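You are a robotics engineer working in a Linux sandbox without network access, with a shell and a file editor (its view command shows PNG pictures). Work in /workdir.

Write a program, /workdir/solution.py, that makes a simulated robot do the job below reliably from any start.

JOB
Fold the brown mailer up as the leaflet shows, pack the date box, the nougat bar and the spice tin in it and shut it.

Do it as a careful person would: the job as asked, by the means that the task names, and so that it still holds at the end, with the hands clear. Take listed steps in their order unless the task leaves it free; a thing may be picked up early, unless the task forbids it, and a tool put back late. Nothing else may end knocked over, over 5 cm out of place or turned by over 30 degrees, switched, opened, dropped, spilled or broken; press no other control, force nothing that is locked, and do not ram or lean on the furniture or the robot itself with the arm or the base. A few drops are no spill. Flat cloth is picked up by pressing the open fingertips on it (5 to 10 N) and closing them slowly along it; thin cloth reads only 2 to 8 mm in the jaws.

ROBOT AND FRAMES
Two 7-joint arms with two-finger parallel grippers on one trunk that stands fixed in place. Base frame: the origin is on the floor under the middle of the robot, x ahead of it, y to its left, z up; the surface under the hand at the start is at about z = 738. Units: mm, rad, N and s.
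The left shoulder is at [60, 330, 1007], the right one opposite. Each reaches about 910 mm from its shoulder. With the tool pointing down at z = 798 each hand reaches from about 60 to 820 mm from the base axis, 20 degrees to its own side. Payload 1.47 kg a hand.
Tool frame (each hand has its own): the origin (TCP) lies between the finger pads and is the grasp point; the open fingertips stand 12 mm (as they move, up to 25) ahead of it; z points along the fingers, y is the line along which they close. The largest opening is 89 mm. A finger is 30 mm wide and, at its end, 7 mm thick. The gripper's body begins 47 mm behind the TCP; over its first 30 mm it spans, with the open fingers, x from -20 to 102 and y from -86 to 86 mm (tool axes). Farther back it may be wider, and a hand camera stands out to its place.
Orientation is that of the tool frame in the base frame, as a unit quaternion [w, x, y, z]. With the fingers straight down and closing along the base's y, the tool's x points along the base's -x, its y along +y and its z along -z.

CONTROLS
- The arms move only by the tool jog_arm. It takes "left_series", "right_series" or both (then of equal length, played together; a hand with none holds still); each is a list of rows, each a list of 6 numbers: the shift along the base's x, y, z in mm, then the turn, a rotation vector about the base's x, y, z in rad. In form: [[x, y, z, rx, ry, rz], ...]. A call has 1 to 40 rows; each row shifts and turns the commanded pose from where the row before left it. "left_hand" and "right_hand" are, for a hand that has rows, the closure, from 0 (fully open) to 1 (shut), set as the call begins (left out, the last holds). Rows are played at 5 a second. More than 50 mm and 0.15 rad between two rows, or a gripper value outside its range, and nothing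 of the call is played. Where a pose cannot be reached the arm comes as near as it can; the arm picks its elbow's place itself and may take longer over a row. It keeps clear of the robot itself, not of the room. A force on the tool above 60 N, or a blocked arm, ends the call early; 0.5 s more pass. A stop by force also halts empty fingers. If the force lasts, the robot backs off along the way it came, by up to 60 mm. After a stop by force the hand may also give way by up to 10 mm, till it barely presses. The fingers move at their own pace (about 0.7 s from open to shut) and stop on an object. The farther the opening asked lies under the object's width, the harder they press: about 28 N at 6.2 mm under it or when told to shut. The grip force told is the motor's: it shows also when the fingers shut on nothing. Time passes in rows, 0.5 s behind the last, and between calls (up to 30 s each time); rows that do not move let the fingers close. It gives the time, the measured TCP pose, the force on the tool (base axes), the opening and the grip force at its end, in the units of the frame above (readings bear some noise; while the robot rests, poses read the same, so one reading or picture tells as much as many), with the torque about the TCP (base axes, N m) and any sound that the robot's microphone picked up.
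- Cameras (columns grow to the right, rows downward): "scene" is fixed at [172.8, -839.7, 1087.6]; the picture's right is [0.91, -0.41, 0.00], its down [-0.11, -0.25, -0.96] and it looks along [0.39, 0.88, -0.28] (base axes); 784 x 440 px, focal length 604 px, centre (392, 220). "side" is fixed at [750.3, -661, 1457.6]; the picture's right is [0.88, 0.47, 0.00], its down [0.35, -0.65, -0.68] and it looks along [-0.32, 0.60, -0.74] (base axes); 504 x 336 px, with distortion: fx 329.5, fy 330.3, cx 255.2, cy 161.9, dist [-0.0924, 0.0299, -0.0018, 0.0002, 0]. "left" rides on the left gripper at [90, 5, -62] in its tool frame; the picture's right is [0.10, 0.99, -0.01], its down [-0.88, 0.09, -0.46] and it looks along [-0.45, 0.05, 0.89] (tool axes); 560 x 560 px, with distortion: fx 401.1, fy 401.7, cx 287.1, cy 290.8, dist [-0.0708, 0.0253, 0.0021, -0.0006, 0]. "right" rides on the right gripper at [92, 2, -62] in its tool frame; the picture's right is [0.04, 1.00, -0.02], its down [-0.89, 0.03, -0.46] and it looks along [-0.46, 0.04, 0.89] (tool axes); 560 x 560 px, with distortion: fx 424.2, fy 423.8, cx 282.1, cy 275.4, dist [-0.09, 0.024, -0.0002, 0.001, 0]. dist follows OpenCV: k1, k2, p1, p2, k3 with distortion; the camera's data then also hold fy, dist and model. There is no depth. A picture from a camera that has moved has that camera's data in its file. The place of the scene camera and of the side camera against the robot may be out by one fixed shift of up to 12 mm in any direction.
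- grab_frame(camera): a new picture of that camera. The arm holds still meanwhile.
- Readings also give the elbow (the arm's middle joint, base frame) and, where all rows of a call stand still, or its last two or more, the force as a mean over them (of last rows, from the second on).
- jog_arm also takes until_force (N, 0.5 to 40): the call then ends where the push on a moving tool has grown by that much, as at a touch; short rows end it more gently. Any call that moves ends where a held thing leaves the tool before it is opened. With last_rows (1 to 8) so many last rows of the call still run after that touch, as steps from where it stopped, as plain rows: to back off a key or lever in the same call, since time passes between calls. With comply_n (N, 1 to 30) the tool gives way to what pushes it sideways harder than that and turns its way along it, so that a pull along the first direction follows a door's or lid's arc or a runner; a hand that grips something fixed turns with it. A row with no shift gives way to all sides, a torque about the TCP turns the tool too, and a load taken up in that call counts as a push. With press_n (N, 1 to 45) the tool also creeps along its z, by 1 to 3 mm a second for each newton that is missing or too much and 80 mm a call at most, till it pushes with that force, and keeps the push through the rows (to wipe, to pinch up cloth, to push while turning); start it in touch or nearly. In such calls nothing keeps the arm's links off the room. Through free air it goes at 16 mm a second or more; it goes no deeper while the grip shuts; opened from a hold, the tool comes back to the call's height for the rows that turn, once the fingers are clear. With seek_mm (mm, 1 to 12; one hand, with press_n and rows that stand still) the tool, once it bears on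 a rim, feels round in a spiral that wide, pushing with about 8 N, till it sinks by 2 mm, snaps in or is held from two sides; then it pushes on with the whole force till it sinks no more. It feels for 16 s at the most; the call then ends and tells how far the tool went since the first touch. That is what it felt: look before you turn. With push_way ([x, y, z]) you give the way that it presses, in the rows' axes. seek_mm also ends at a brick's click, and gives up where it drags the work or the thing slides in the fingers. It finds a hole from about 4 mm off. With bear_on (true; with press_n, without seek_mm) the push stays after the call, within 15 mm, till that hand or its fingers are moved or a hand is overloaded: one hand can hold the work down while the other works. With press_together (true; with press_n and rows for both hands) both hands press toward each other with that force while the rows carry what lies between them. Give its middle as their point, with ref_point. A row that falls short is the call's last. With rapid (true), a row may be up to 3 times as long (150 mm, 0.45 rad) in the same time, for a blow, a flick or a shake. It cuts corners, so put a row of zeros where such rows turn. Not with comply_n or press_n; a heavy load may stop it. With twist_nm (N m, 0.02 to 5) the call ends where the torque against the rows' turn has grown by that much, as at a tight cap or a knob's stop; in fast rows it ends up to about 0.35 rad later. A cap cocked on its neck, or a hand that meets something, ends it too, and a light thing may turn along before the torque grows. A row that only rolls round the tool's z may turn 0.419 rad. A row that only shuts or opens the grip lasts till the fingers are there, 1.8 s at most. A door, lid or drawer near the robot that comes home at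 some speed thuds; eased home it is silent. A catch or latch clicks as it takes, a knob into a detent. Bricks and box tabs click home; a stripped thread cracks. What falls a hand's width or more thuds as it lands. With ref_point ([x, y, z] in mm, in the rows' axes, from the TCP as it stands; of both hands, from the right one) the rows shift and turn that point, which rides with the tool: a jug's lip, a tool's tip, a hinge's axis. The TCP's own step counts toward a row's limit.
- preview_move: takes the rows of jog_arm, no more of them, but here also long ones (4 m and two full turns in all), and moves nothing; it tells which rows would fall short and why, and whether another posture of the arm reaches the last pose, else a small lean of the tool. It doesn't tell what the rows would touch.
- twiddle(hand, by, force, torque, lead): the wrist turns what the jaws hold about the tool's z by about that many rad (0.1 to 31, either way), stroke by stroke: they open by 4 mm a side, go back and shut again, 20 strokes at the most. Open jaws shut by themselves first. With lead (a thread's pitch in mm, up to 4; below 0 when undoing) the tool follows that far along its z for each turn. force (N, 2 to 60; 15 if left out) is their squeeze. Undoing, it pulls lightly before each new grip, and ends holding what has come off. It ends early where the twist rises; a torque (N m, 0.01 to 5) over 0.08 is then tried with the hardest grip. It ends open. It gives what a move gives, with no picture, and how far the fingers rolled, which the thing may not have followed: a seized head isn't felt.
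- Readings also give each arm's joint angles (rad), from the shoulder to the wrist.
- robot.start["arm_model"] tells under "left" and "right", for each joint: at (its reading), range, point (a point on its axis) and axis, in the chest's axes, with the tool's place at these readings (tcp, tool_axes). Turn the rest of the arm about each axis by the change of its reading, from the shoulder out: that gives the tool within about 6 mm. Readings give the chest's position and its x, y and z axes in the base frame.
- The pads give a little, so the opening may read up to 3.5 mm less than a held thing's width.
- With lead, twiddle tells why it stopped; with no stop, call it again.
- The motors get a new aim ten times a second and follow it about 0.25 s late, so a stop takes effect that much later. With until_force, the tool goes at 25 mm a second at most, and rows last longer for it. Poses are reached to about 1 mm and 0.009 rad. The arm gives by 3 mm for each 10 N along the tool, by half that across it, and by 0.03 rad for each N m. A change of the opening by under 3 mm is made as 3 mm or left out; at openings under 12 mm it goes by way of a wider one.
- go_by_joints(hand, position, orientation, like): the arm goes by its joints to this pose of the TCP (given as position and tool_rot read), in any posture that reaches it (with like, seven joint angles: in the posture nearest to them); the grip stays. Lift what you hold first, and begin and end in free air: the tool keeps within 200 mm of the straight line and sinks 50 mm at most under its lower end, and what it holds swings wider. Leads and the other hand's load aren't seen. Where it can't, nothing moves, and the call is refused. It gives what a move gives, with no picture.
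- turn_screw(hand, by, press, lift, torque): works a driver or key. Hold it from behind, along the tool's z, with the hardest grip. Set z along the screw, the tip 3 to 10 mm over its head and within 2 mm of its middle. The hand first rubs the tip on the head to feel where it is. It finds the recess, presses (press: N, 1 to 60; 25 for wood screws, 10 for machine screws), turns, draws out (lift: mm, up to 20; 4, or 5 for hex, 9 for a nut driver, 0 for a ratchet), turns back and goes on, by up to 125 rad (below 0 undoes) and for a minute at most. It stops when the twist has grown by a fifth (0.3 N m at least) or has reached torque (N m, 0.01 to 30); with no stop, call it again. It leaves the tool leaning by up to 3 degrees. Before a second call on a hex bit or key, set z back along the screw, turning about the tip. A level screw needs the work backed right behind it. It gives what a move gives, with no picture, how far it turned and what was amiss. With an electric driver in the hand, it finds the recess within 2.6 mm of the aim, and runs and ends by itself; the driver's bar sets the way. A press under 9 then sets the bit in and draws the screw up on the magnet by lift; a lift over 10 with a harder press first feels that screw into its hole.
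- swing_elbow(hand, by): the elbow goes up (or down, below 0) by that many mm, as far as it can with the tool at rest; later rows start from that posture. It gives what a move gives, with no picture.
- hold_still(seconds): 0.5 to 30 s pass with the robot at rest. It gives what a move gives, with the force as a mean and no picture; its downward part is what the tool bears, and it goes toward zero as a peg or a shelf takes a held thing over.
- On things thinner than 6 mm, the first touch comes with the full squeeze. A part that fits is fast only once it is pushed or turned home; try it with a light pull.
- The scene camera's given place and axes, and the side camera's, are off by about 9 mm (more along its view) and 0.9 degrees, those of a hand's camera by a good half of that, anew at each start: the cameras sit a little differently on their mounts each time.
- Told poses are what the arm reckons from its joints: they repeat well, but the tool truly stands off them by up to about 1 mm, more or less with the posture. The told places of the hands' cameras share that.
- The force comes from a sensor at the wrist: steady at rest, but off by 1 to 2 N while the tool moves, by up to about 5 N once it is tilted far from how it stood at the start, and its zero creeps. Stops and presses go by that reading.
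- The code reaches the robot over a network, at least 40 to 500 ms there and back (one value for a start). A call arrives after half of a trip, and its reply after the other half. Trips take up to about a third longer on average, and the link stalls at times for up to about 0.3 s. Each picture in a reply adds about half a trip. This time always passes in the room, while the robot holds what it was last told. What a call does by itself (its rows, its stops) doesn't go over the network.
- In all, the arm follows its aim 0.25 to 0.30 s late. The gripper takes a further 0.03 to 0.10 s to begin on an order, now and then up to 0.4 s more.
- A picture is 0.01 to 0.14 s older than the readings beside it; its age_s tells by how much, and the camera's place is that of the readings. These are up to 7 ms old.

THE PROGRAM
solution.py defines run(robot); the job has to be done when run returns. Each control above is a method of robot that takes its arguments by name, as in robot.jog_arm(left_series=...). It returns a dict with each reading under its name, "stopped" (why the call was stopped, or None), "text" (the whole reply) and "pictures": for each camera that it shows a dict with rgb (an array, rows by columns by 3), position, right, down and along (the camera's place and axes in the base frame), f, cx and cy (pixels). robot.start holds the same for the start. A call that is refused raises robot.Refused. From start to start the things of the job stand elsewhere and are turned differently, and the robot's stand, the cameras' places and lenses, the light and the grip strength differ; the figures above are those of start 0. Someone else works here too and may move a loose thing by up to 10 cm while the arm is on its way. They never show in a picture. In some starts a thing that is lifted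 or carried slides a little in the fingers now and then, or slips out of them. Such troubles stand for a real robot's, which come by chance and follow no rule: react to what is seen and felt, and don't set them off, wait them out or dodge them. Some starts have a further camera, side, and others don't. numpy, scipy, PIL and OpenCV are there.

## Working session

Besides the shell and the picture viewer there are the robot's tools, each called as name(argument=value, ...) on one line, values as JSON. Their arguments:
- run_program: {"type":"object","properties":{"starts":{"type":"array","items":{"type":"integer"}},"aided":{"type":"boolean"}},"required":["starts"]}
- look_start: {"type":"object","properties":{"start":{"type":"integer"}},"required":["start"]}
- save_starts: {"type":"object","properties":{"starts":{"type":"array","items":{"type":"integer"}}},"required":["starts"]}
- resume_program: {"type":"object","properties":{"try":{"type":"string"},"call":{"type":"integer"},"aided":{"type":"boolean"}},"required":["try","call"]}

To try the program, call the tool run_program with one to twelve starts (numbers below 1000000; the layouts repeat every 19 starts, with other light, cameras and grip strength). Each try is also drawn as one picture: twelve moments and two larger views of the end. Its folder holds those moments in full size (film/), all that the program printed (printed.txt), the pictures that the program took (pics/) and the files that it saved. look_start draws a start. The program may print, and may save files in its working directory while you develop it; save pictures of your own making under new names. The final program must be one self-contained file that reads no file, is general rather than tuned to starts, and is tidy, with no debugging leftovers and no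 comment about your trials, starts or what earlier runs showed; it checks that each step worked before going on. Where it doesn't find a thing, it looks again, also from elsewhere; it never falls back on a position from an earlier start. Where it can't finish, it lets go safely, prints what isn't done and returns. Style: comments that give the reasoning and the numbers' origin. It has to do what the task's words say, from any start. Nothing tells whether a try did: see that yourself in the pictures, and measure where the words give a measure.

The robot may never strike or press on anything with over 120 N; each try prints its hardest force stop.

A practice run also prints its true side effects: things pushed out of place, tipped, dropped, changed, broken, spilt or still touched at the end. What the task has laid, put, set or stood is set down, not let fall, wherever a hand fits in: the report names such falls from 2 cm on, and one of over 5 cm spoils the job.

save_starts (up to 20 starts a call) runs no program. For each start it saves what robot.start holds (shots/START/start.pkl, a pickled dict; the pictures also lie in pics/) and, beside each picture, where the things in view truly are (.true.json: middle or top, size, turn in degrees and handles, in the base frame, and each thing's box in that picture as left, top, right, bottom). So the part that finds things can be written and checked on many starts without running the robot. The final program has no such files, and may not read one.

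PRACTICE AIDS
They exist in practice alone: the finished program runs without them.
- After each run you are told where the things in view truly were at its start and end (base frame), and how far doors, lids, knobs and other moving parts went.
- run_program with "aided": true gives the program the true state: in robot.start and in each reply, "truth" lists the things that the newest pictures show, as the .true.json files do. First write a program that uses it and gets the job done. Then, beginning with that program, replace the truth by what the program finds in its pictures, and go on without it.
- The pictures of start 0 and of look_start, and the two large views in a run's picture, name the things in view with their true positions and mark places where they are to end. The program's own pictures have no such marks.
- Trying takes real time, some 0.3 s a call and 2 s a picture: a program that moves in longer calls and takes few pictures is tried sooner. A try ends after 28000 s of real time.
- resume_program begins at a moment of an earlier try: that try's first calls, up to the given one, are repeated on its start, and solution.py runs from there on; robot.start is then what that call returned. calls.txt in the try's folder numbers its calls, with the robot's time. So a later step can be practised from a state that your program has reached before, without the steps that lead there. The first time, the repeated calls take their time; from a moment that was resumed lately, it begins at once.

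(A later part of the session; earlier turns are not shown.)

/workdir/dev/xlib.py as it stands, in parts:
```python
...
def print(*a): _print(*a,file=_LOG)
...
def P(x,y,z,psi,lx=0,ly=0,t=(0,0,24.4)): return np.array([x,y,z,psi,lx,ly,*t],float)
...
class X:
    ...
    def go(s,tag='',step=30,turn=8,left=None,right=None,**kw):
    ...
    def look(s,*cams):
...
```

```bash
/workdir/dev/lg | grep -v '^o ' | sed -E 's/^(prof[0-9]+) .* R/\1 R/'
```

```text
16:12
runs/013_start3
turn t8 L[179.9 -0.2 148.9]F[0.0 0.0 0.2]w80.0 R[-180.6 -61.5 149.5]F[-0.1 -0.0 0.1]w0.0 
mv t11 L[9.7 -1.4 7.9]F[-0.1 -0.2 0.0]w80.0 R[-36.0 -126.2 7.0]F[0.0 -0.2 0.4]w0.0 
touch t13 L[9.5 -0.7 7.2]F[0.1 -0.4 0.0]w80.0 R[-35.1 -126.1 -0.2]F[-0.2 -0.1 0.2]w0.0 stopped in row 9 (right hand): touch
press t16 L[8.7 -3.0 0.5]F[2.9 9.0 30.1]w85.7 R[-35.2 -125.6 0.2]F[-0.2 -0.0 0.2]w0.0 
up t18 L[8.8 -3.1 0.6]F[2.8 8.5 30.5]w85.1 R[-35.7 -121.6 0.9]F[0.0 -0.1 0.1]w0.0 
edge t20 L[8.9 -3.0 0.7]F[3.4 8.3 31.3]w85.1 R[-35.1 -113.8 1.3]F[-0.0 -0.5 0.5]w0.0 stopped in row 10 (right hand): touch
push t22 L[8.7 -3.2 0.5]F[2.3 7.5 30.3]w85.7 R[-35.6 -109.7 2.6]F[-0.2 -1.7 2.4]w0.0 
push t23 L[8.7 -3.2 0.5]F[2.6 7.6 30.3]w85.7 R[-35.6 -107.0 2.6]F[-0.3 -2.2 2.8]w0.0 
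arc7 t24 L[8.6 -3.3 0.4]F[2.7 7.7 30.6]w85.7 R[-35.0 -105.3 7.8]F[-0.1 -0.0 0.1]w0.0 
arc15 t26 L[8.6 -3.3 0.4]F[2.5 7.5 30.2]w85.7 R[-35.2 -104.2 15.4]F[0.1 -0.3 -0.2]w0.0 
arc30 t27 L[8.6 -3.3 0.4]F[2.3 7.4 30.1]w85.7 R[-35.7 -98.6 29.2]F[-0.6 0.3 -0.2]w0.0 
   angles BW=0 FW=-0 LBE=0 LFE=0 LOW=0 LWT=-0 L=-0 RBE=0 RFE=0 ROW=0 RWT=-0 [([509.0, -17.0, 738.0], 79.0, 0)]
arc45 t30 L[8.6 -3.4 0.5]F[2.5 7.6 30.5]w85.7 R[-35.7 -91.2 40.7]F[0.0 0.0 0.0]w0.0 
arc65 t32 L[8.6 -3.4 0.4]F[2.3 7.4 30.3]w85.7 R[-35.5 -75.6 49.1]F[-0.1 -0.2 -0.1]w0.0 
arc90 t33 L[8.6 -3.4 0.4]F[2.3 7.2 30.1]w85.7 R[-35.2 -54.5 52.7]F[0.4 0.3 0.1]w0.0 
   angles BW=0 FW=-0 LBE=0 LFE=0 LOW=0 LWT=-0 L=-0 RBE=0 RFE=0 ROW=0 RWT=-0 [([509.0, -17.0, 738.0], 79.0, 0)]
arc110 t35 L[8.6 -3.4 0.5]F[2.0 7.7 30.4]w85.7 R[-35.1 -36.7 47.9]F[-0.3 -0.3 0.0]w0.0 
arc126 t36 L[8.0 -2.7 -0.1]F[2.9 10.1 30.0]w86.8 R[-35.5 -27.1 41.2]F[0.5 -3.6 2.0]w0.0 
   angles BW=0 FW=-0 LBE=0 LFE=0 LIW=-0 LOW=0 LWT=-0 RBE=0 RFE=0 ROW=0 RWT=-0 [([509.0, -17.0, 738.0], 79.0, 0)]
back t39 L[8.3 -3.2 0.3]F[2.4 7.6 30.1]w85.7 R[-60.1 -120.3 119.3]F[0.0 0.0 0.1]w0.0 
   angles BW=0 FW=0 LBE=0 LFE=0 LOW=0 LWT=-0 L=-0 RBE=0 RFE=0 ROW=0 RWT=-0 [([509.0, -17.0, 738.0], 79.0, 0)]
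mv t44 L[8.3 -3.4 0.3]F[2.1 7.5 30.4]w85.7 R[-35.1 289.4 -9.4]F[-0.1 0.1 0.2]w0.0 
edge t47 L[8.3 -3.4 0.3]F[2.0 7.3 29.8]w85.7 R[-35.4 283.0 -9.4]F[-0.1 0.2 -0.3]w0.0 stopped in row 7 (right hand): touch
arc0 t48 L[8.3 -3.4 0.4]F[2.0 6.7 30.0]w85.7 R[-35.3 282.5 -6.1]F[-0.7 6.1 -0.1]w0.0 
arc5 t50 L[8.3 -3.5 0.4]F[2.1 7.1 29.6]w85.7 R[-35.4 281.3 13.3]F[-0.3 6.6 0.2]w0.0 
arc15 t51 L[8.3 -3.6 0.4]F[2.2 6.7 29.9]w85.7 R[-35.6 273.7 51.3]F[-1.3 5.0 0.4]w0.0 
   angles BW=8 FW=0 LBE=0 LFE=0 LLW=0 LOW=0 L=9 RBE=0 RFE=0 ROW=0 TF=3 [([510.0, -18.0, 738.0], 79.0, 0)]
arc30 t53 L[8.3 -3.6 0.3]F[2.3 7.0 30.3]w85.7 R[-35.3 248.9 105.6]F[-0.0 -0.3 -0.1]w0.0 
   angles BW=0 FW=0 LBE=-0 LFE=0 LOW=0 LWT=-0 RBE=-0 RFE=0 ROW=0 RWT=0 TF=0 [([510.0, -18.0, 738.0], 79.0, 0)]
arc45 t56 L[8.3 -3.6 0.3]F[2.2 7.1 30.1]w85.7 R[-35.6 213.9 152.2]F[0.1 0.0 0.0]w0.0 
arc60 t57 L[8.3 -3.7 0.3]F[2.1 6.8 29.9]w85.7 R[-35.0 167.6 188.3]F[-0.1 0.1 0.2]w0.0 
   angles BW=0 FW=0 LBE=-0 LFE=0 LOW=0 LWT=-0 L=-0 RBE=-0 RFE=0 ROW=0 RWT=-0 [([510.0, -18.0, 738.0], 79.0, 0)]
back t60 L[8.4 -3.9 0.2]F[1.7 6.3 29.6]w85.7 R[-35.1 309.7 89.8]F[-0.0 -0.3 -0.1]w0.0 
   angles BW=0 FW=0 LBE=-0 LFE=0 LOW=0 LWT=-0 RBE=-0 RFE=0 ROW=0 RWT=-0 TF=0 [([510.0, -18.0, 738.0], 79.0, 0)]
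mv t64 L[8.1 -3.9 0.0]F[2.8 6.4 29.4]w86.1 R[-300.6 255.1 65.6]F[-0.3 -0.1 0.2]w0.0 right hand OOR: row 12 (row 12: joint 4, 7 at its end (1 is at the shoulder); short by 22.0 mm and 0.0 rad)
```

```bash
cd /workdir && ls && ls runs dev tmp && cat dev/xlib.py
```

```text
dev
pics
runs
shots
solution.py
start0
tmp
dev:
cam.py
lg
mont.py
xlib.py

runs:
002_start18
003_start18
004_start18
005_start18
006_start18
007_start18
008_start18
009_start18
010_start18
011_start18
012_start18
013_start3

tmp:
a.py
e.py
leaf.png
m.png
m2.png
parts.py
scenes.png
sides.png
import numpy as np, pickle
from scipy.spatial.transform import Rotation as Rot
_LOG=open('log.txt','w',buffering=1)
_print=print
def print(*a): _print(*a,file=_LOG)
def qmat(q): return Rot.from_quat([q[1],q[2],q[3],q[0]]).as_matrix()
def rz(a): return Rot.from_euler('z',a,degrees=True).as_matrix()
def tipz(w):
    y=w/2+26-35; return 59.1+np.sqrt(55**2-y*y)+61-150
def P(x,y,z,psi,lx=0,ly=0,t=(0,0,24.4)): return np.array([x,y,z,psi,lx,ly,*t],float)
def tool(p):
    R=Rot.from_rotvec([-p[5],p[4],0],degrees=True).as_matrix()@rz(p[3])@np.diag([1.,-1,-1])
    return p[:3]-R@p[6:9],R
class X:
    def __init__(s,robot,o,yaw):
        s.robot=robot; s.r=robot.start; s.pics=[]; s.frame(o,yaw)
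    def frame(s,o,yaw):
        s.o=np.array(o,float); s.M=rz(yaw); s.yaw=yaw; s.cmd={h:s.meas(h,(0,0,24.4)) for h in ('left','right')}
    def meas(s,h,t=None):
        t=s.cmd[h][6:9] if t is None else np.array(t)
        R=s.M.T@qmat(s.r[h+'_tool_rot']); p=s.M.T@(s.r[h+'_position']-s.o)+R@t
        u=-R[:,2]; n=np.hypot(u[0],u[1]); l=np.degrees(np.arctan2(n,u[2]))*u[:2]/max(n,1e-9)
        Q=Rot.from_rotvec([-l[1],l[0],0],degrees=True).as_matrix().T@R; psi=np.degrees(np.arctan2(Q[1,0],Q[0,0]))
        j=np.degrees(s.r[h+'_joint angles'][6]); g=(320+j if h=='left' else 40-j)-s.yaw
        return P(*p,g+(psi-g+180)%360-180,*l,t)
    def FM(s,h): return s.M.T@np.array(s.r[h+'_wrist_force'])
    def say(s,tag=''):
        ex=[l for l in s.r['text'].split('\n') if not l.startswith(('left_','right_','chest','time_s')) and 'joints allow' not in l]
        f=lambda v:'['+' '.join('%.1f'%a for a in v)+']'
        print('%s t%.0f'%(tag,s.r['time_s']),*[h[0].upper()+f(s.meas(h)[:3])+'F'+f(s.FM(h))+'w%.1f'%s.r[h+'_gripper_width'] for h in ('left','right')],' | '.join(e[:170].replace('the force on the tool changed by as much as was asked; the commanded pose now lies on the row\'s line, as far along as the tool got','touch').replace('out of reach, approached as far as the arm can','OOR') for e in ex))
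    def go(s,tag='',step=30,turn=8,left=None,right=None,**kw):
        paths={h:([p] if isinstance(p,np.ndarray) else p) for h,p in (('left',left),('right',right)) if p is not None}
        rows={h:[] for h in paths}
        for i in range(len(next(iter(paths.values())))):
            n=1
            for h in paths:
                a,b=s.cmd[h],paths[h][i]; w=abs(b[3]-a[3])+np.linalg.norm(b[4:6]-a[4:6])
                n=max(n,int(np.ceil(max(np.linalg.norm(tool(b)[0]-tool(a)[0])/step,w/turn))))
            for h in paths:
                a,b=s.cmd[h],paths[h][i]; T=[tool(a+(b-a)*k/n) for k in range(n+1)]; s.cmd[h]=b
                for (p0,R0),(p1,R1) in zip(T,T[1:]): rows[h].append(np.r_[s.M@(p1-p0),s.M@Rot.from_matrix(R1@R0.T).as_rotvec()].tolist())
        for k in range(0,len(rows[h]),40):
            s.r=s.robot.jog_arm(**{h+'_series':rows[h][k:k+40] for h in rows},**kw)
            if s.r['stopped'] or 'out of reach' in s.r['text']:
                for h in rows: s.cmd[h]=s.meas(h)
                if 'out of reach' in s.r['text']: s.say(tag); raise SystemError('reach')
                if 'held thing left' in s.r['text']: s.say(tag); return s.go(tag,step,turn,**{h:paths[h][-1] for h in paths},**kw)
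                break
        s.say(tag); return s.r
    def grip(s,h,w): return s.go('grip',**{h:s.cmd[h],h+'_hand':float(np.clip(1-w/88.7,0,1))})
    def rel(s,h,dx=0,dy=0,dz=0): return s.cmd[h]+np.r_[dx,dy,dz,np.zeros(6)]
    def look(s,*cams):
        T={}
        for c in cams or ('scene',):
            r=s.robot.grab_frame(camera=c); s.pics.append((c,r['pictures'][c],{k:v for k,v in s.r.items() if k!='pictures'},r.get('truth')))
            for t in r.get('truth',[]): T[t['name']]=t
        ab=lambda n:''.join(w[0] for w in n.split()[2:]).upper()
        print('   angles',' '.join('%s=%.0f'%(ab(n),t['now']) for n,t in sorted(T.items()) if 'now' in t), [(t['centre'],t['yaw'],t['tilt']) for n,t in T.items() if n=='brown mailer'])
        return T
```

```bash
cd /workdir && cat tmp/e.py && cat dev/cam.py && cat dev/mont.py && cat dev/lg
```

```text
def run(robot):
    x=X(robot,[509,-17,737],79)
    L=lambda a,b,c:P(a,b,c,360,30,0,t=(15,0,tipz(80)))
    R=lambda a,b,c:P(a,b,c,-180,0,0,t=(0,6.5,24.4))
    x.go('turn',left=P(180,0,150,360),right=P(-180,-60,150,-180),left_hand=1-80/88.7,right_hand=1)
    x.go('mv',left=L(10,0,8),right=R(-35,-124,8))
    x.go('touch',right=R(-35,-124,-5),step=1,until_force=2); z=x.meas('right')[2]+.8
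    x.go('press',left=[x.cmd['left']]*5,press_n=30,bear_on=True,push_way=[0,0,-1])
    x.go('up',right=R(-35,-122,z))
    x.go('edge',right=R(-35,-105,z),step=1,until_force=2); y=x.meas('right')[1]
    x.go('push',right=x.rel('right',dy=5))
    x.go('push',right=x.rel('right',dy=3))
    def A(a):
        t=np.radians(a); pre=np.interp(a,[15,45,90],[8,6,3]); dn=np.interp(a,[45,70,100,130],[0,5,6,10]); r=58.5-dn
        return R(-35,y+58.5-58.5*np.cos(t)+pre if a<90 else y+58.5-r*np.cos(t)+pre-1.5,z+r*np.sin(t))
    cur=0
    for a in (7,15,30,45,65,90,110,126):
        x.go('arc%d'%a,right=[A(b) for b in np.linspace(cur,a,4)[1:]]); cur=a
        if a in (30,90,126): x.look()
    x.go('back',right=[A(110),A(90),A(70)+[0,-12,0,0,0,0,0,0,0],R(-60,-120,120)]); x.look()
    R=lambda a,b,c:P(a,b,c,-180,0,0,t=(0,-6.5,24.4))
    x.go('mv',right=[R(-150,0,150),R(-35,290,60),R(-35,290,-8)])
    x.go('edge',right=R(-35,265,-8),step=1.5,until_force=2); y=x.meas('right')[1]
    def A(a):
        t=np.radians(a); pre=np.interp(a,[0,15,45],[3,4,3]); r=y-56.5-pre
        return R(-35,56.5+r*np.cos(t),-6+r*np.sin(t))
    cur=0
    for a in (0,5,15,30,45,60):
        x.go('arc%d'%a,right=[A(b) for b in np.linspace(cur,a,4)[1:]]); cur=a
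        if a in (15,30,60): x.look()
    x.go('back',right=[A(45),A(30),R(-35,310,90)]); x.look()
    # finger profile on the table edge
    x.go('mv',right=[R(-300,250,90),R(-300,270,-2)])
    for d in (2,5,8,11,15,25,35,45,52,60):
        x.go('o',right=R(-300,x.cmd['right'][1]+(14 if d>2 else 0),-d)); x.go('prof%d'%d,right=x.rel('right',dy=-80),step=3,until_force=3)
import numpy as np, cv2
from scipy.spatial.transform import Rotation as Rot
def qmat(q): return Rot.from_quat([q[1],q[2],q[3],q[0]]).as_matrix()
def project(pic,P):
    d=np.asarray(P,float)-pic['position']
    z=d@np.asarray(pic['along']); x=d@np.asarray(pic['right'])/z; y=d@np.asarray(pic['down'])/z
    if 'dist' in pic:
        k1,k2,p1,p2,k3=pic['dist']; r=x*x+y*y; g=1+r*(k1+r*(k2+r*k3))
        x,y=x*g+2*p1*x*y+p2*(r+2*x*x), y*g+p1*(r+2*y*y)+2*p2*x*y
    return np.stack([pic['f']*x+pic['cx'],pic.get('fy',pic['f'])*y+pic['cy']],-1)
def rectify(pic,o,ex,ey,xr,yr,s):
    X,Y=np.meshgrid(np.arange(xr[0],xr[1],1/s),np.arange(yr[1],yr[0],-1/s))
    uv=project(pic,o+X[...,None]*ex+Y[...,None]*ey).astype(np.float32)-0.5
    im=cv2.remap(pic['rgb'][...,::-1],uv[...,0],uv[...,1],cv2.INTER_CUBIC)
    return im
def grid(im,xr,yr,s,step=10):
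    o=im.copy()
    for x in range(int(np.ceil(xr[0]/step))*step,xr[1],step):
        cv2.line(o,(int((x-xr[0])*s),0),(int((x-xr[0])*s),im.shape[0]),(0,0,255) if x%50==0 else (255,255,255),1)
    for y in range(int(np.ceil(yr[0]/step))*step,yr[1],step):
        cv2.line(o,(0,int((yr[1]-y)*s)),(im.shape[1],int((yr[1]-y)*s)),(0,0,255) if y%50==0 else (255,255,255),1)
    o=cv2.addWeighted(o,.25,im,.75,0)
    for x in range(int(np.ceil(xr[0]/50))*50,xr[1],50): cv2.putText(o,str(x),(int((x-xr[0])*s)+2,12),0,.45,(0,0,255),1)
    for y in range(int(np.ceil(yr[0]/50))*50,yr[1],50): cv2.putText(o,str(y),(2,int((yr[1]-y)*s)-2),0,.45,(0,0,255),1)
    return o
import sys,cv2,numpy as np
def mont(files,out,cols=3,w=560):
    ims=[]
    for f in files:
        im=cv2.imread(f) if isinstance(f,str) else f
        s=w/im.shape[1]; im=cv2.resize(im,None,fx=s,fy=s,interpolation=cv2.INTER_AREA if s<1 else cv2.INTER_CUBIC)
        if isinstance(f,str): cv2.putText(im,f.split('/')[-1][:-4],(4,16),0,.5,(0,255,255),1)
        ims.append(im)
    rows=[]
    for i in range(0,len(ims),cols):
        r=ims[i:i+cols]; h=max(a.shape[0] for a in r)
        r=[np.pad(a,((0,h-a.shape[0]),(0,w-a.shape[1]),(0,0))) for a in r]+[np.zeros((h,w,3),np.uint8)]*(cols-len(r))
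        rows.append(np.hstack(r))
    cv2.imwrite(out,np.vstack(rows))
if __name__=='__main__':
    mont(sys.argv[3:],'/workdir/tmp/m.png',int(sys.argv[1]),int(sys.argv[2]))
#!/bin/bash
cd /workdir; date +%H:%M; d=$(ls -d runs/* | tail -1); echo $d; cat $d/log.txt | cut -c1-${1:-230}
```

View /workdir/start0/pics/000_scene.png

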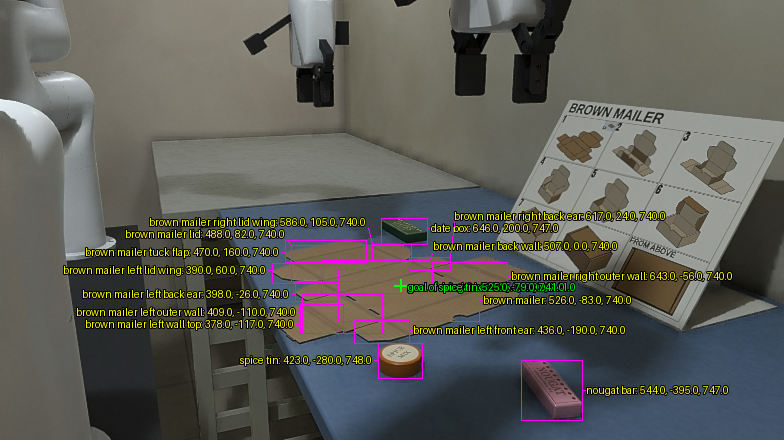

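View /workdir/tmp/leaf.png

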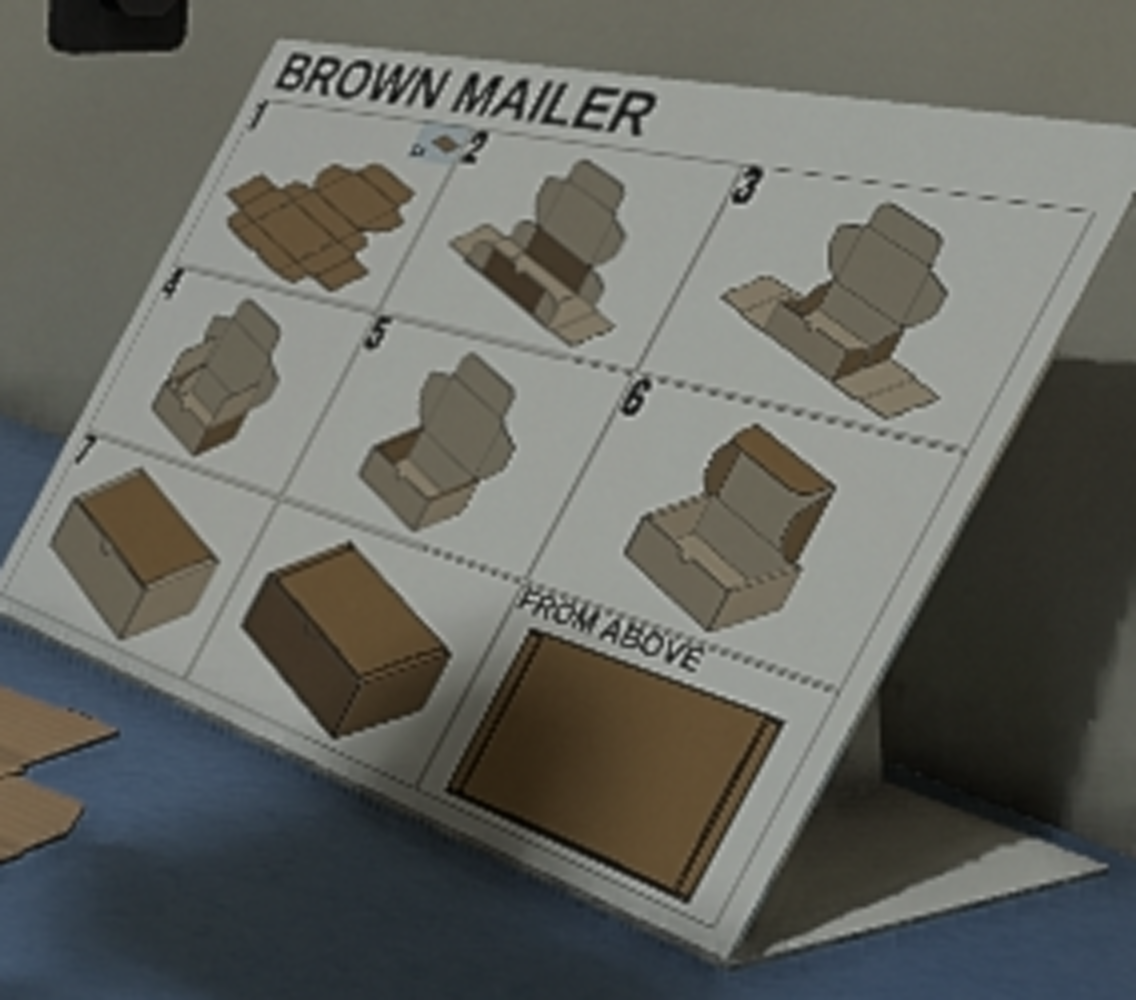

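```bash
cd /workdir && ls runs/013_start3 runs/013_start3/* shots/3 shots/3/pics && python -c "
import json
d=json.load(open('shots/3/pics/000_scene.true.json'))
for t in (d if isinstance(d,list) else d.get('things',d)): print(t)
" | cut -c1-420
```

```text
runs/013_start3/calls.txt
runs/013_start3/film.png
runs/013_start3/log.txt
runs/013_start3/printed.txt
runs/013_start3/solution.py

runs/013_start3:
calls.txt
film
film.png
log.txt
pics
printed.txt
solution.py

runs/013_start3/film:
00_0s.png
01_8s.png
02_20s.png
03_26s.png
04_33s.png
05_33s.png
06_40s.png
07_45s.png
08_52s.png
09_54s.png
10_60s.png
11_64s.png

runs/013_start3/pics:
000_left.json
000_left.png
000_right.json
000_right.png
000_scene.json
000_scene.png
000_side.json
000_side.png
016_scene.json
016_scene.png
021_scene.json
021_scene.png
024_scene.json
024_scene.png
026_scene.json
026_scene.png
034_scene.json
034_scene.png
036_scene.json
036_scene.png
039_scene.json
039_scene.png
041_scene.json
041_scene.png

shots/3:
pics
start.pkl

shots/3/pics:
000_left.json
000_left.png
000_left.true.json
000_right.json
000_right.png
000_right.true.json
000_scene.json
000_scene.png
000_scene.true.json
000_side.json
000_side.png
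000_side.true.json
{'name': 'brown mailer', 'centre': [509.0, -17.0, 738.0], 'size': [181.0, 113.0, 3.0], 'yaw': 79.0, 'tilt': 0, 'foot_top_z': [737.0, 740.0], 'box': [367, 262, 477, 317]}
{'name': 'date box', 'centre': [660.0, -304.0, 746.0], 'size': [115.0, 46.0, 18.0], 'yaw': -171.0, 'tilt': 0, 'foot_top_z': [737.0, 755.0], 'box': [328, 216, 389, 232]}
{'name': 'brown mailer inside', 'top': [505.0, -17.0, 740.0], 'size': [137.0, 86.0], 'yaw': 79.0}
{'name': 'nougat bar', 'centre': [598.0, 266.0, 745.0], 'size': [94.0, 32.0, 16.0], 'yaw': 155.0, 'tilt': 0, 'foot_top_z': [737.0, 753.0], 'box': [274, 357, 363, 407]}
{'name': 'spice tin', 'centre': [515.0, -311.0, 746.0], 'size': [51.0, 51.0, 17.0], 'yaw': -100.0, 'tilt': 0, 'foot_top_z': [737.0, 754.0], 'box': [420, 218, 447, 233]}
{'name': 'brown mailer right back ear', 'centre': [449.0, 109.0, 738.0], 'handles': [[456.0, 128.0, 738.0]], 'moves': 'turns', 'axis': [0.98, -0.2, 0.0], 'pivot': [442.0, 85.0, 738.0], 'now': 0.0, 'shut_open': [90.0, 0.0], 'box': [443, 315, 492, 339]}
{'name': 'brown mailer left inner wall', 'centre': [473.0, -198.0, 738.0], 'handles': [[468.0, -218.0, 738.0]], 'moves': 'turns', 'axis': [-0.98, 0.2, 0.0], 'pivot': [478.0, -170.0, 738.0], 'now': 0.0, 'shut_open': [90.0, 0.0], 'box': [420, 240, 486, 256]}
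{'name': 'brown mailer right outer wall', 'centre': [533.0, 100.0, 738.0], 'moves': 'turns', 'axis': [0.98, -0.2, 0.0], 'pivot': [527.0, 72.0, 738.0], 'now': -0.0, 'shut_open': [90.0, 0.0], 'box': [349, 305, 449, 337]}
{'name': 'brown mailer left wall top', 'centre': [479.0, -167.0, 738.0], 'moves': 'turns', 'axis': [-0.98, 0.2, 0.0], 'pivot': [480.0, -163.0, 738.0], 'now': 0.0, 'shut_open': [90.0, 0.0], 'box': [419, 250, 482, 257]}
{'name': 'brown mailer right lid wing', 'centre': [362.0, 115.0, 738.0], 'handles': [[354.0, 137.0, 738.0]], 'moves': 'turns', 'axis': [0.98, -0.2, 0.0], 'pivot': [360.0, 94.0, 738.0], 'now': 0.0, 'shut_open': [90.0, 0.0], 'box': [497, 318, 580, 347]}
{'name': 'brown mailer right wall top', 'centre': [539.0, 132.0, 738.0], 'moves': 'turns', 'axis': [0.98, -0.2, 0.0], 'pivot': [538.0, 129.0, 738.0], 'now': 0.0, 'shut_open': [90.0, 0.0], 'box': [351, 323, 435, 338]}
{'name': 'brown mailer back wall', 'centre': [425.0, 0.0, 738.0], 'moves': 'turns', 'axis': [0.2, 0.98, 0.0], 'pivot': [454.0, -6.0, 738.0], 'now': -0.0, 'shut_open': [90.0, 0.0], 'box': [449, 270, 514, 322]}
{'name': 'brown mailer right inner wall', 'centre': [545.0, 163.0, 738.0], 'handles': [[549.0, 184.0, 738.0]], 'moves': 'turns', 'axis': [0.98, -0.2, 0.0], 'pivot': [540.0, 135.0, 738.0], 'now': 0.0, 'shut_open': [90.0, 0.0], 'box': [334, 325, 434, 361]}
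{'name': 'brown mailer left outer wall', 'centre': [485.0, -135.0, 738.0], 'moves': 'turns', 'axis': [-0.98, 0.2, 0.0], 'pivot': [491.0, -106.0, 738.0], 'now': -0.0, 'shut_open': [90.0, 0.0], 'box': [407, 250, 484, 269]}
{'name': 'brown mailer lid', 'centre': [343.0, 16.0, 738.0], 'moves': 'turns', 'axis': [0.2, 0.98, 0.0], 'pivot': [397.0, 5.0, 738.0], 'now': -0.0, 'shut_open': [90.0, 0.0], 'box': [496, 276, 589, 332]}
{'name': 'brown mailer left back ear', 'centre': [404.0, -111.0, 738.0], 'handles': [[404.0, -131.0, 738.0]], 'moves': 'turns', 'axis': [-0.98, 0.2, 0.0], 'pivot': [407.0, -86.0, 738.0], 'now': 0.0, 'shut_open': [90.0, 0.0], 'box': [478, 259, 513, 273]}
```

```bash
cd /workdir && head -14 runs/013_start3/log.txt | cut -c1-170; echo; cut -c1-170 runs/012_start18/log.txt | head -16; head -12 runs/013_start3/calls.txt | cut -c1-150
```

```text
turn t8 L[179.9 -0.2 148.9]F[0.0 0.0 0.2]w80.0 R[-180.6 -61.5 149.5]F[-0.1 -0.0 0.1]w0.0 
mv t11 L[9.7 -1.4 7.9]F[-0.1 -0.2 0.0]w80.0 R[-36.0 -126.2 7.0]F[0.0 -0.2 0.4]w0.0 
touch t13 L[9.5 -0.7 7.2]F[0.1 -0.4 0.0]w80.0 R[-35.1 -126.1 -0.2]F[-0.2 -0.1 0.2]w0.0 stopped in row 9 (right hand): touch
press t16 L[8.7 -3.0 0.5]F[2.9 9.0 30.1]w85.7 R[-35.2 -125.6 0.2]F[-0.2 -0.0 0.2]w0.0 
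up t18 L[8.8 -3.1 0.6]F[2.8 8.5 30.5]w85.1 R[-35.7 -121.6 0.9]F[0.0 -0.1 0.1]w0.0 
edge t20 L[8.9 -3.0 0.7]F[3.4 8.3 31.3]w85.1 R[-35.1 -113.8 1.3]F[-0.0 -0.5 0.5]w0.0 stopped in row 10 (right hand): touch
push t22 L[8.7 -3.2 0.5]F[2.3 7.5 30.3]w85.7 R[-35.6 -109.7 2.6]F[-0.2 -1.7 2.4]w0.0 
push t23 L[8.7 -3.2 0.5]F[2.6 7.6 30.3]w85.7 R[-35.6 -107.0 2.6]F[-0.3 -2.2 2.8]w0.0 
arc7 t24 L[8.6 -3.3 0.4]F[2.7 7.7 30.6]w85.7 R[-35.0 -105.3 7.8]F[-0.1 -0.0 0.1]w0.0 
arc15 t26 L[8.6 -3.3 0.4]F[2.5 7.5 30.2]w85.7 R[-35.2 -104.2 15.4]F[0.1 -0.3 -0.2]w0.0 
arc30 t27 L[8.6 -3.3 0.4]F[2.3 7.4 30.1]w85.7 R[-35.7 -98.6 29.2]F[-0.6 0.3 -0.2]w0.0 
   angles BW=0 FW=-0 LBE=0 LFE=0 LOW=0 LWT=-0 L=-0 RBE=0 RFE=0 ROW=0 RWT=-0 [([509.0, -17.0, 738.0], 79.0, 0)]
arc45 t30 L[8.6 -3.4 0.5]F[2.5 7.6 30.5]w85.7 R[-35.7 -91.2 40.7]F[0.0 0.0 0.0]w0.0 
arc65 t32 L[8.6 -3.4 0.4]F[2.3 7.4 30.3]w85.7 R[-35.5 -75.6 49.1]F[-0.1 -0.2 -0.1]w0.0 

mv t12 L[-239.5 0.5 30.0]F[-0.0 -0.1 0.8]w0.0 R[-39.6 0.6 8.1]F[0.2 -0.1 0.0]w80.0 
dn t13 L[-240.2 0.4 1.4]F[0.2 -0.0 0.3]w0.0 R[-39.7 -0.1 8.8]F[0.3 -0.0 0.0]w80.0 
fr t15 L[-240.0 0.4 -0.2]F[-2.1 -4.6 11.6]w0.0 R[-39.6 -0.3 8.9]F[0.2 0.2 0.0]w80.0 
fr t16 L[-239.3 13.9 -0.0]F[-1.0 -7.3 12.1]w0.0 R[-39.6 -0.4 8.9]F[0.2 0.2 0.0]w80.0 
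fr t18 L[-238.8 4.9 0.1]F[-0.8 4.1 7.3]w0.0 R[-39.6 -0.2 8.7]F[0.2 0.1 0.0]w80.0 
 t20 L[-238.8 4.7 0.1]F[-0.4 4.1 7.0]w0.0 R[-39.6 -0.2 8.7]F[0.3 0.2 0.0]w80.0 
fr t21 L[-239.9 -0.0 2.0]F[0.3 -0.2 0.3]w0.0 R[-39.6 -0.2 8.7]F[0.2 -0.0 0.0]w80.0 
press t23 L[-239.9 -0.0 2.3]F[0.4 -0.4 0.2]w0.0 R[-41.8 2.9 0.9]F[1.1 -3.9 20.4]w83.6 
dn t24 L[-218.4 0.1 1.1]F[-0.0 -0.2 0.2]w0.0 R[-41.9 2.9 0.6]F[1.1 -4.2 21.6]w84.4 
edge t26 L[-212.3 0.1 1.6]F[-0.5 1.1 1.2]w0.0 R[-41.9 2.9 0.6]F[1.1 -4.3 21.9]w84.4 stopped in row 9 (left hand): touch
push t28 L[-212.1 -0.1 1.5]F[-3.0 0.5 0.7]w0.0 R[-41.9 2.9 0.6]F[1.1 -4.4 22.0]w84.4 
push t28 L[-212.0 0.1 1.5]F[-4.6 0.5 1.7]w0.0 R[-41.9 2.9 0.6]F[1.2 -4.3 21.9]w84.4 
rise t30 L[-211.5 0.0 6.5]F[-4.8 0.9 0.1]w0.0 R[-41.8 3.0 0.6]F[1.4 -4.1 21.7]w84.4 
rise t30 L[-210.3 0.3 16.2]F[-3.8 0.8 0.2]w0.0 R[-41.6 3.2 0.6]F[1.6 -3.8 21.8]w84.4 
rise t31 L[-206.6 0.3 32.1]F[-3.7 1.7 0.6]w0.0 R[-41.6 3.2 0.6]F[1.6 -4.1 21.9]w84.4 
   angles BW=0 FW=0 LBE=0 LFE=0 LIW=7 LLW=0 LOW=8 LWT=7 L=-0 RFE=0 ROW=0 [([479.0, -27.0, 750.0], -84.0, 0)]
1 8.1 s jog_arm
2 10.6 s jog_arm
3 13.3 s jog_arm
4 15.6 s jog_arm
5 17.5 s jog_arm
6 20.4 s jog_arm
7 21.6 s jog_arm
8 22.7 s jog_arm
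9 24.2 s jog_arm
10 25.7 s jog_arm
11 27.1 s jog_arm
12 27.6 s grab_frame
```

```bash
cd /workdir && cat > tmp/e.py <<'EOF'
def run(robot):
    x=X(robot,[509,-17,737],79)
    for lean in (0,6,14):
        R=lambda a,b,c:P(a,b,c,-180,0,lean,t=(0,6.5,24.4))
        x.go('mv',right=[R(-45,-126,15),R(-45,-122,-1.2)])
        for y in (-114,-110,-106,-103):
            x.go('push',right=R(-45,y,-1.2),step=2)
        for z in (2,6,12,20):
            x.go('rise',right=R(-45,-103+z*z/118,z),step=2)
        x.look()
        x.go('back',right=R(-45,-128,20))
EOF
cat dev/xlib.py tmp/e.py > solution.py
```

```text
(no output)
```

resume_program(try="013_start3", call=5, aided=true)

```text
start 3: the program ran to its end; ended at 69 s after 33 calls; force stops 0; side effects: parcel is still touched; picture: runs/014_start3/film.png
truly, at the start (base frame, mm): brown mailer middle [509.0, -17.0, 738.0], turned 79.0 degrees; date box middle [660.0, -304.0, 746.0], turned -171.0 degrees; brown mailer inside top [505.0, -17.0, 740.0], turned 79.0 degrees; nougat bar middle [598.0, 266.0, 745.0], turned 155.0 degrees; spice tin middle [515.0, -311.0, 746.0], turned -100.0 degrees; brown mailer right back ear middle [449.0, 109.0, 738.0], turned to 0.0 degrees (shut 90.0, open 0.0); brown mailer left inner wall middle [473.0, -198.0, 738.0], turned to 0.0 degrees (shut 90.0, open 0.0); brown mailer right outer wall middle [533.0, 100.0, 738.0], turned to -0.0 degrees (shut 90.0, open 0.0); brown mailer left wall top middle [479.0, -167.0, 738.0], turned to 0.0 degrees (shut 90.0, open 0.0); brown mailer right lid wing middle [362.0, 115.0, 738.0], turned to 0.0 degrees (shut 90.0, open 0.0); brown mailer right wall top middle [539.0, 132.0, 738.0], turned to 0.0 degrees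 (shut 90.0, open 0.0); brown mailer back wall middle [425.0, 0.0, 738.0], turned to -0.0 degrees (shut 90.0, open 0.0); brown mailer right inner wall middle [545.0, 163.0, 738.0], turned to 0.0 degrees (shut 90.0, open 0.0); brown mailer left outer wall middle [485.0, -135.0, 738.0], turned to -0.0 degrees (shut 90.0, open 0.0); brown mailer lid middle [343.0, 16.0, 738.0], turned to -0.0 degrees (shut 90.0, open 0.0); brown mailer left back ear middle [404.0, -111.0, 738.0], turned to 0.0 degrees (shut 90.0, open 0.0)
truly, at the end (base frame, mm): brown mailer middle [506.0, -18.0, 738.0], turned 77.0 degrees; date box middle [660.0, -304.0, 746.0], turned -171.0 degrees; brown mailer inside top [502.0, -17.0, 740.0], turned 77.0 degrees; nougat bar middle [598.0, 266.0, 745.0], turned 155.0 degrees; spice tin middle [515.0, -311.0, 746.0], turned -100.0 degrees; brown mailer front wall middle [588.0, -37.0, 747.0], turned to 17.1 degrees (shut 90.0, open 0.0); brown mailer back wall middle [422.0, 1.0, 739.0], turned to 0.0 degrees (shut 90.0, open 0.0); brown mailer left front ear middle [561.0, -146.0, 747.0], turned to -0.0 degrees (shut 90.0, open 0.0); brown mailer right outer wall middle [533.0, 99.0, 739.0], turned to 0.2 degrees (shut 90.0, open 0.0); brown mailer left outer wall middle [478.0, -135.0, 739.0], turned to 0.2 degrees (shut 90.0, open 0.0); brown mailer right front ear middle [612.0, 72.0, 747.0], turned to 0.0 degrees (shut 90.0, open 0.0); brown mailer right back ear middle [449.0, 110.0, 739.0], turned to 0.1 degrees (shut 90.0, open 0.0); brown mailer left back ear middle [398.0, -108.0, 739.0], turned to 0.1 degrees (shut 90.0, open 0.0); brown mailer right wall top middle [540.0, 130.0, 739.0], turned to 0.0 degrees (shut 90.0, open 0.0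); brown mailer left wall top middle [471.0, -166.0, 739.0], turned to -0.0 degrees (shut 90.0, open 0.0); brown mailer lid middle [341.0, 20.0, 738.0], turned to -0.1 degrees (shut 90.0, open 0.0)
truly, parts that move: brown mailer right back ear turns from 90 (shut) to 0 (open) degrees: 0 at the start, 0 to 0.1 on the way, 0.1 at the end; brown mailer left inner wall turns from 90 (shut) to 0 (open) degrees: 0 at the start, 0 to 0 on the way, 0 at the end; brown mailer right outer wall turns from 90 (shut) to 0 (open) degrees: -0 at the start, -0 to 0.2 on the way, 0.2 at the end; brown mailer left wall top turns from 90 (shut) to 0 (open) degrees: 0 at the start, 0 to 0 on the way, -0 at the end; brown mailer right lid wing turns from 90 (shut) to 0 (open) degrees: 0 at the start, 0 to 0 on the way, 0 at the end; brown mailer right wall top turns from 90 (shut) to 0 (open) degrees: 0 at the start, 0 to 0 on the way, 0 at the end; brown mailer back wall turns from 90 (shut) to 0 (open) degrees: -0 at the start, -0 to -0 on the way, 0 at the end; brown mailer right inner wall turns from 90 (shut) to 0 (open) degrees: 0 at the start, 0 to 0 on the way, 0 at the end
```

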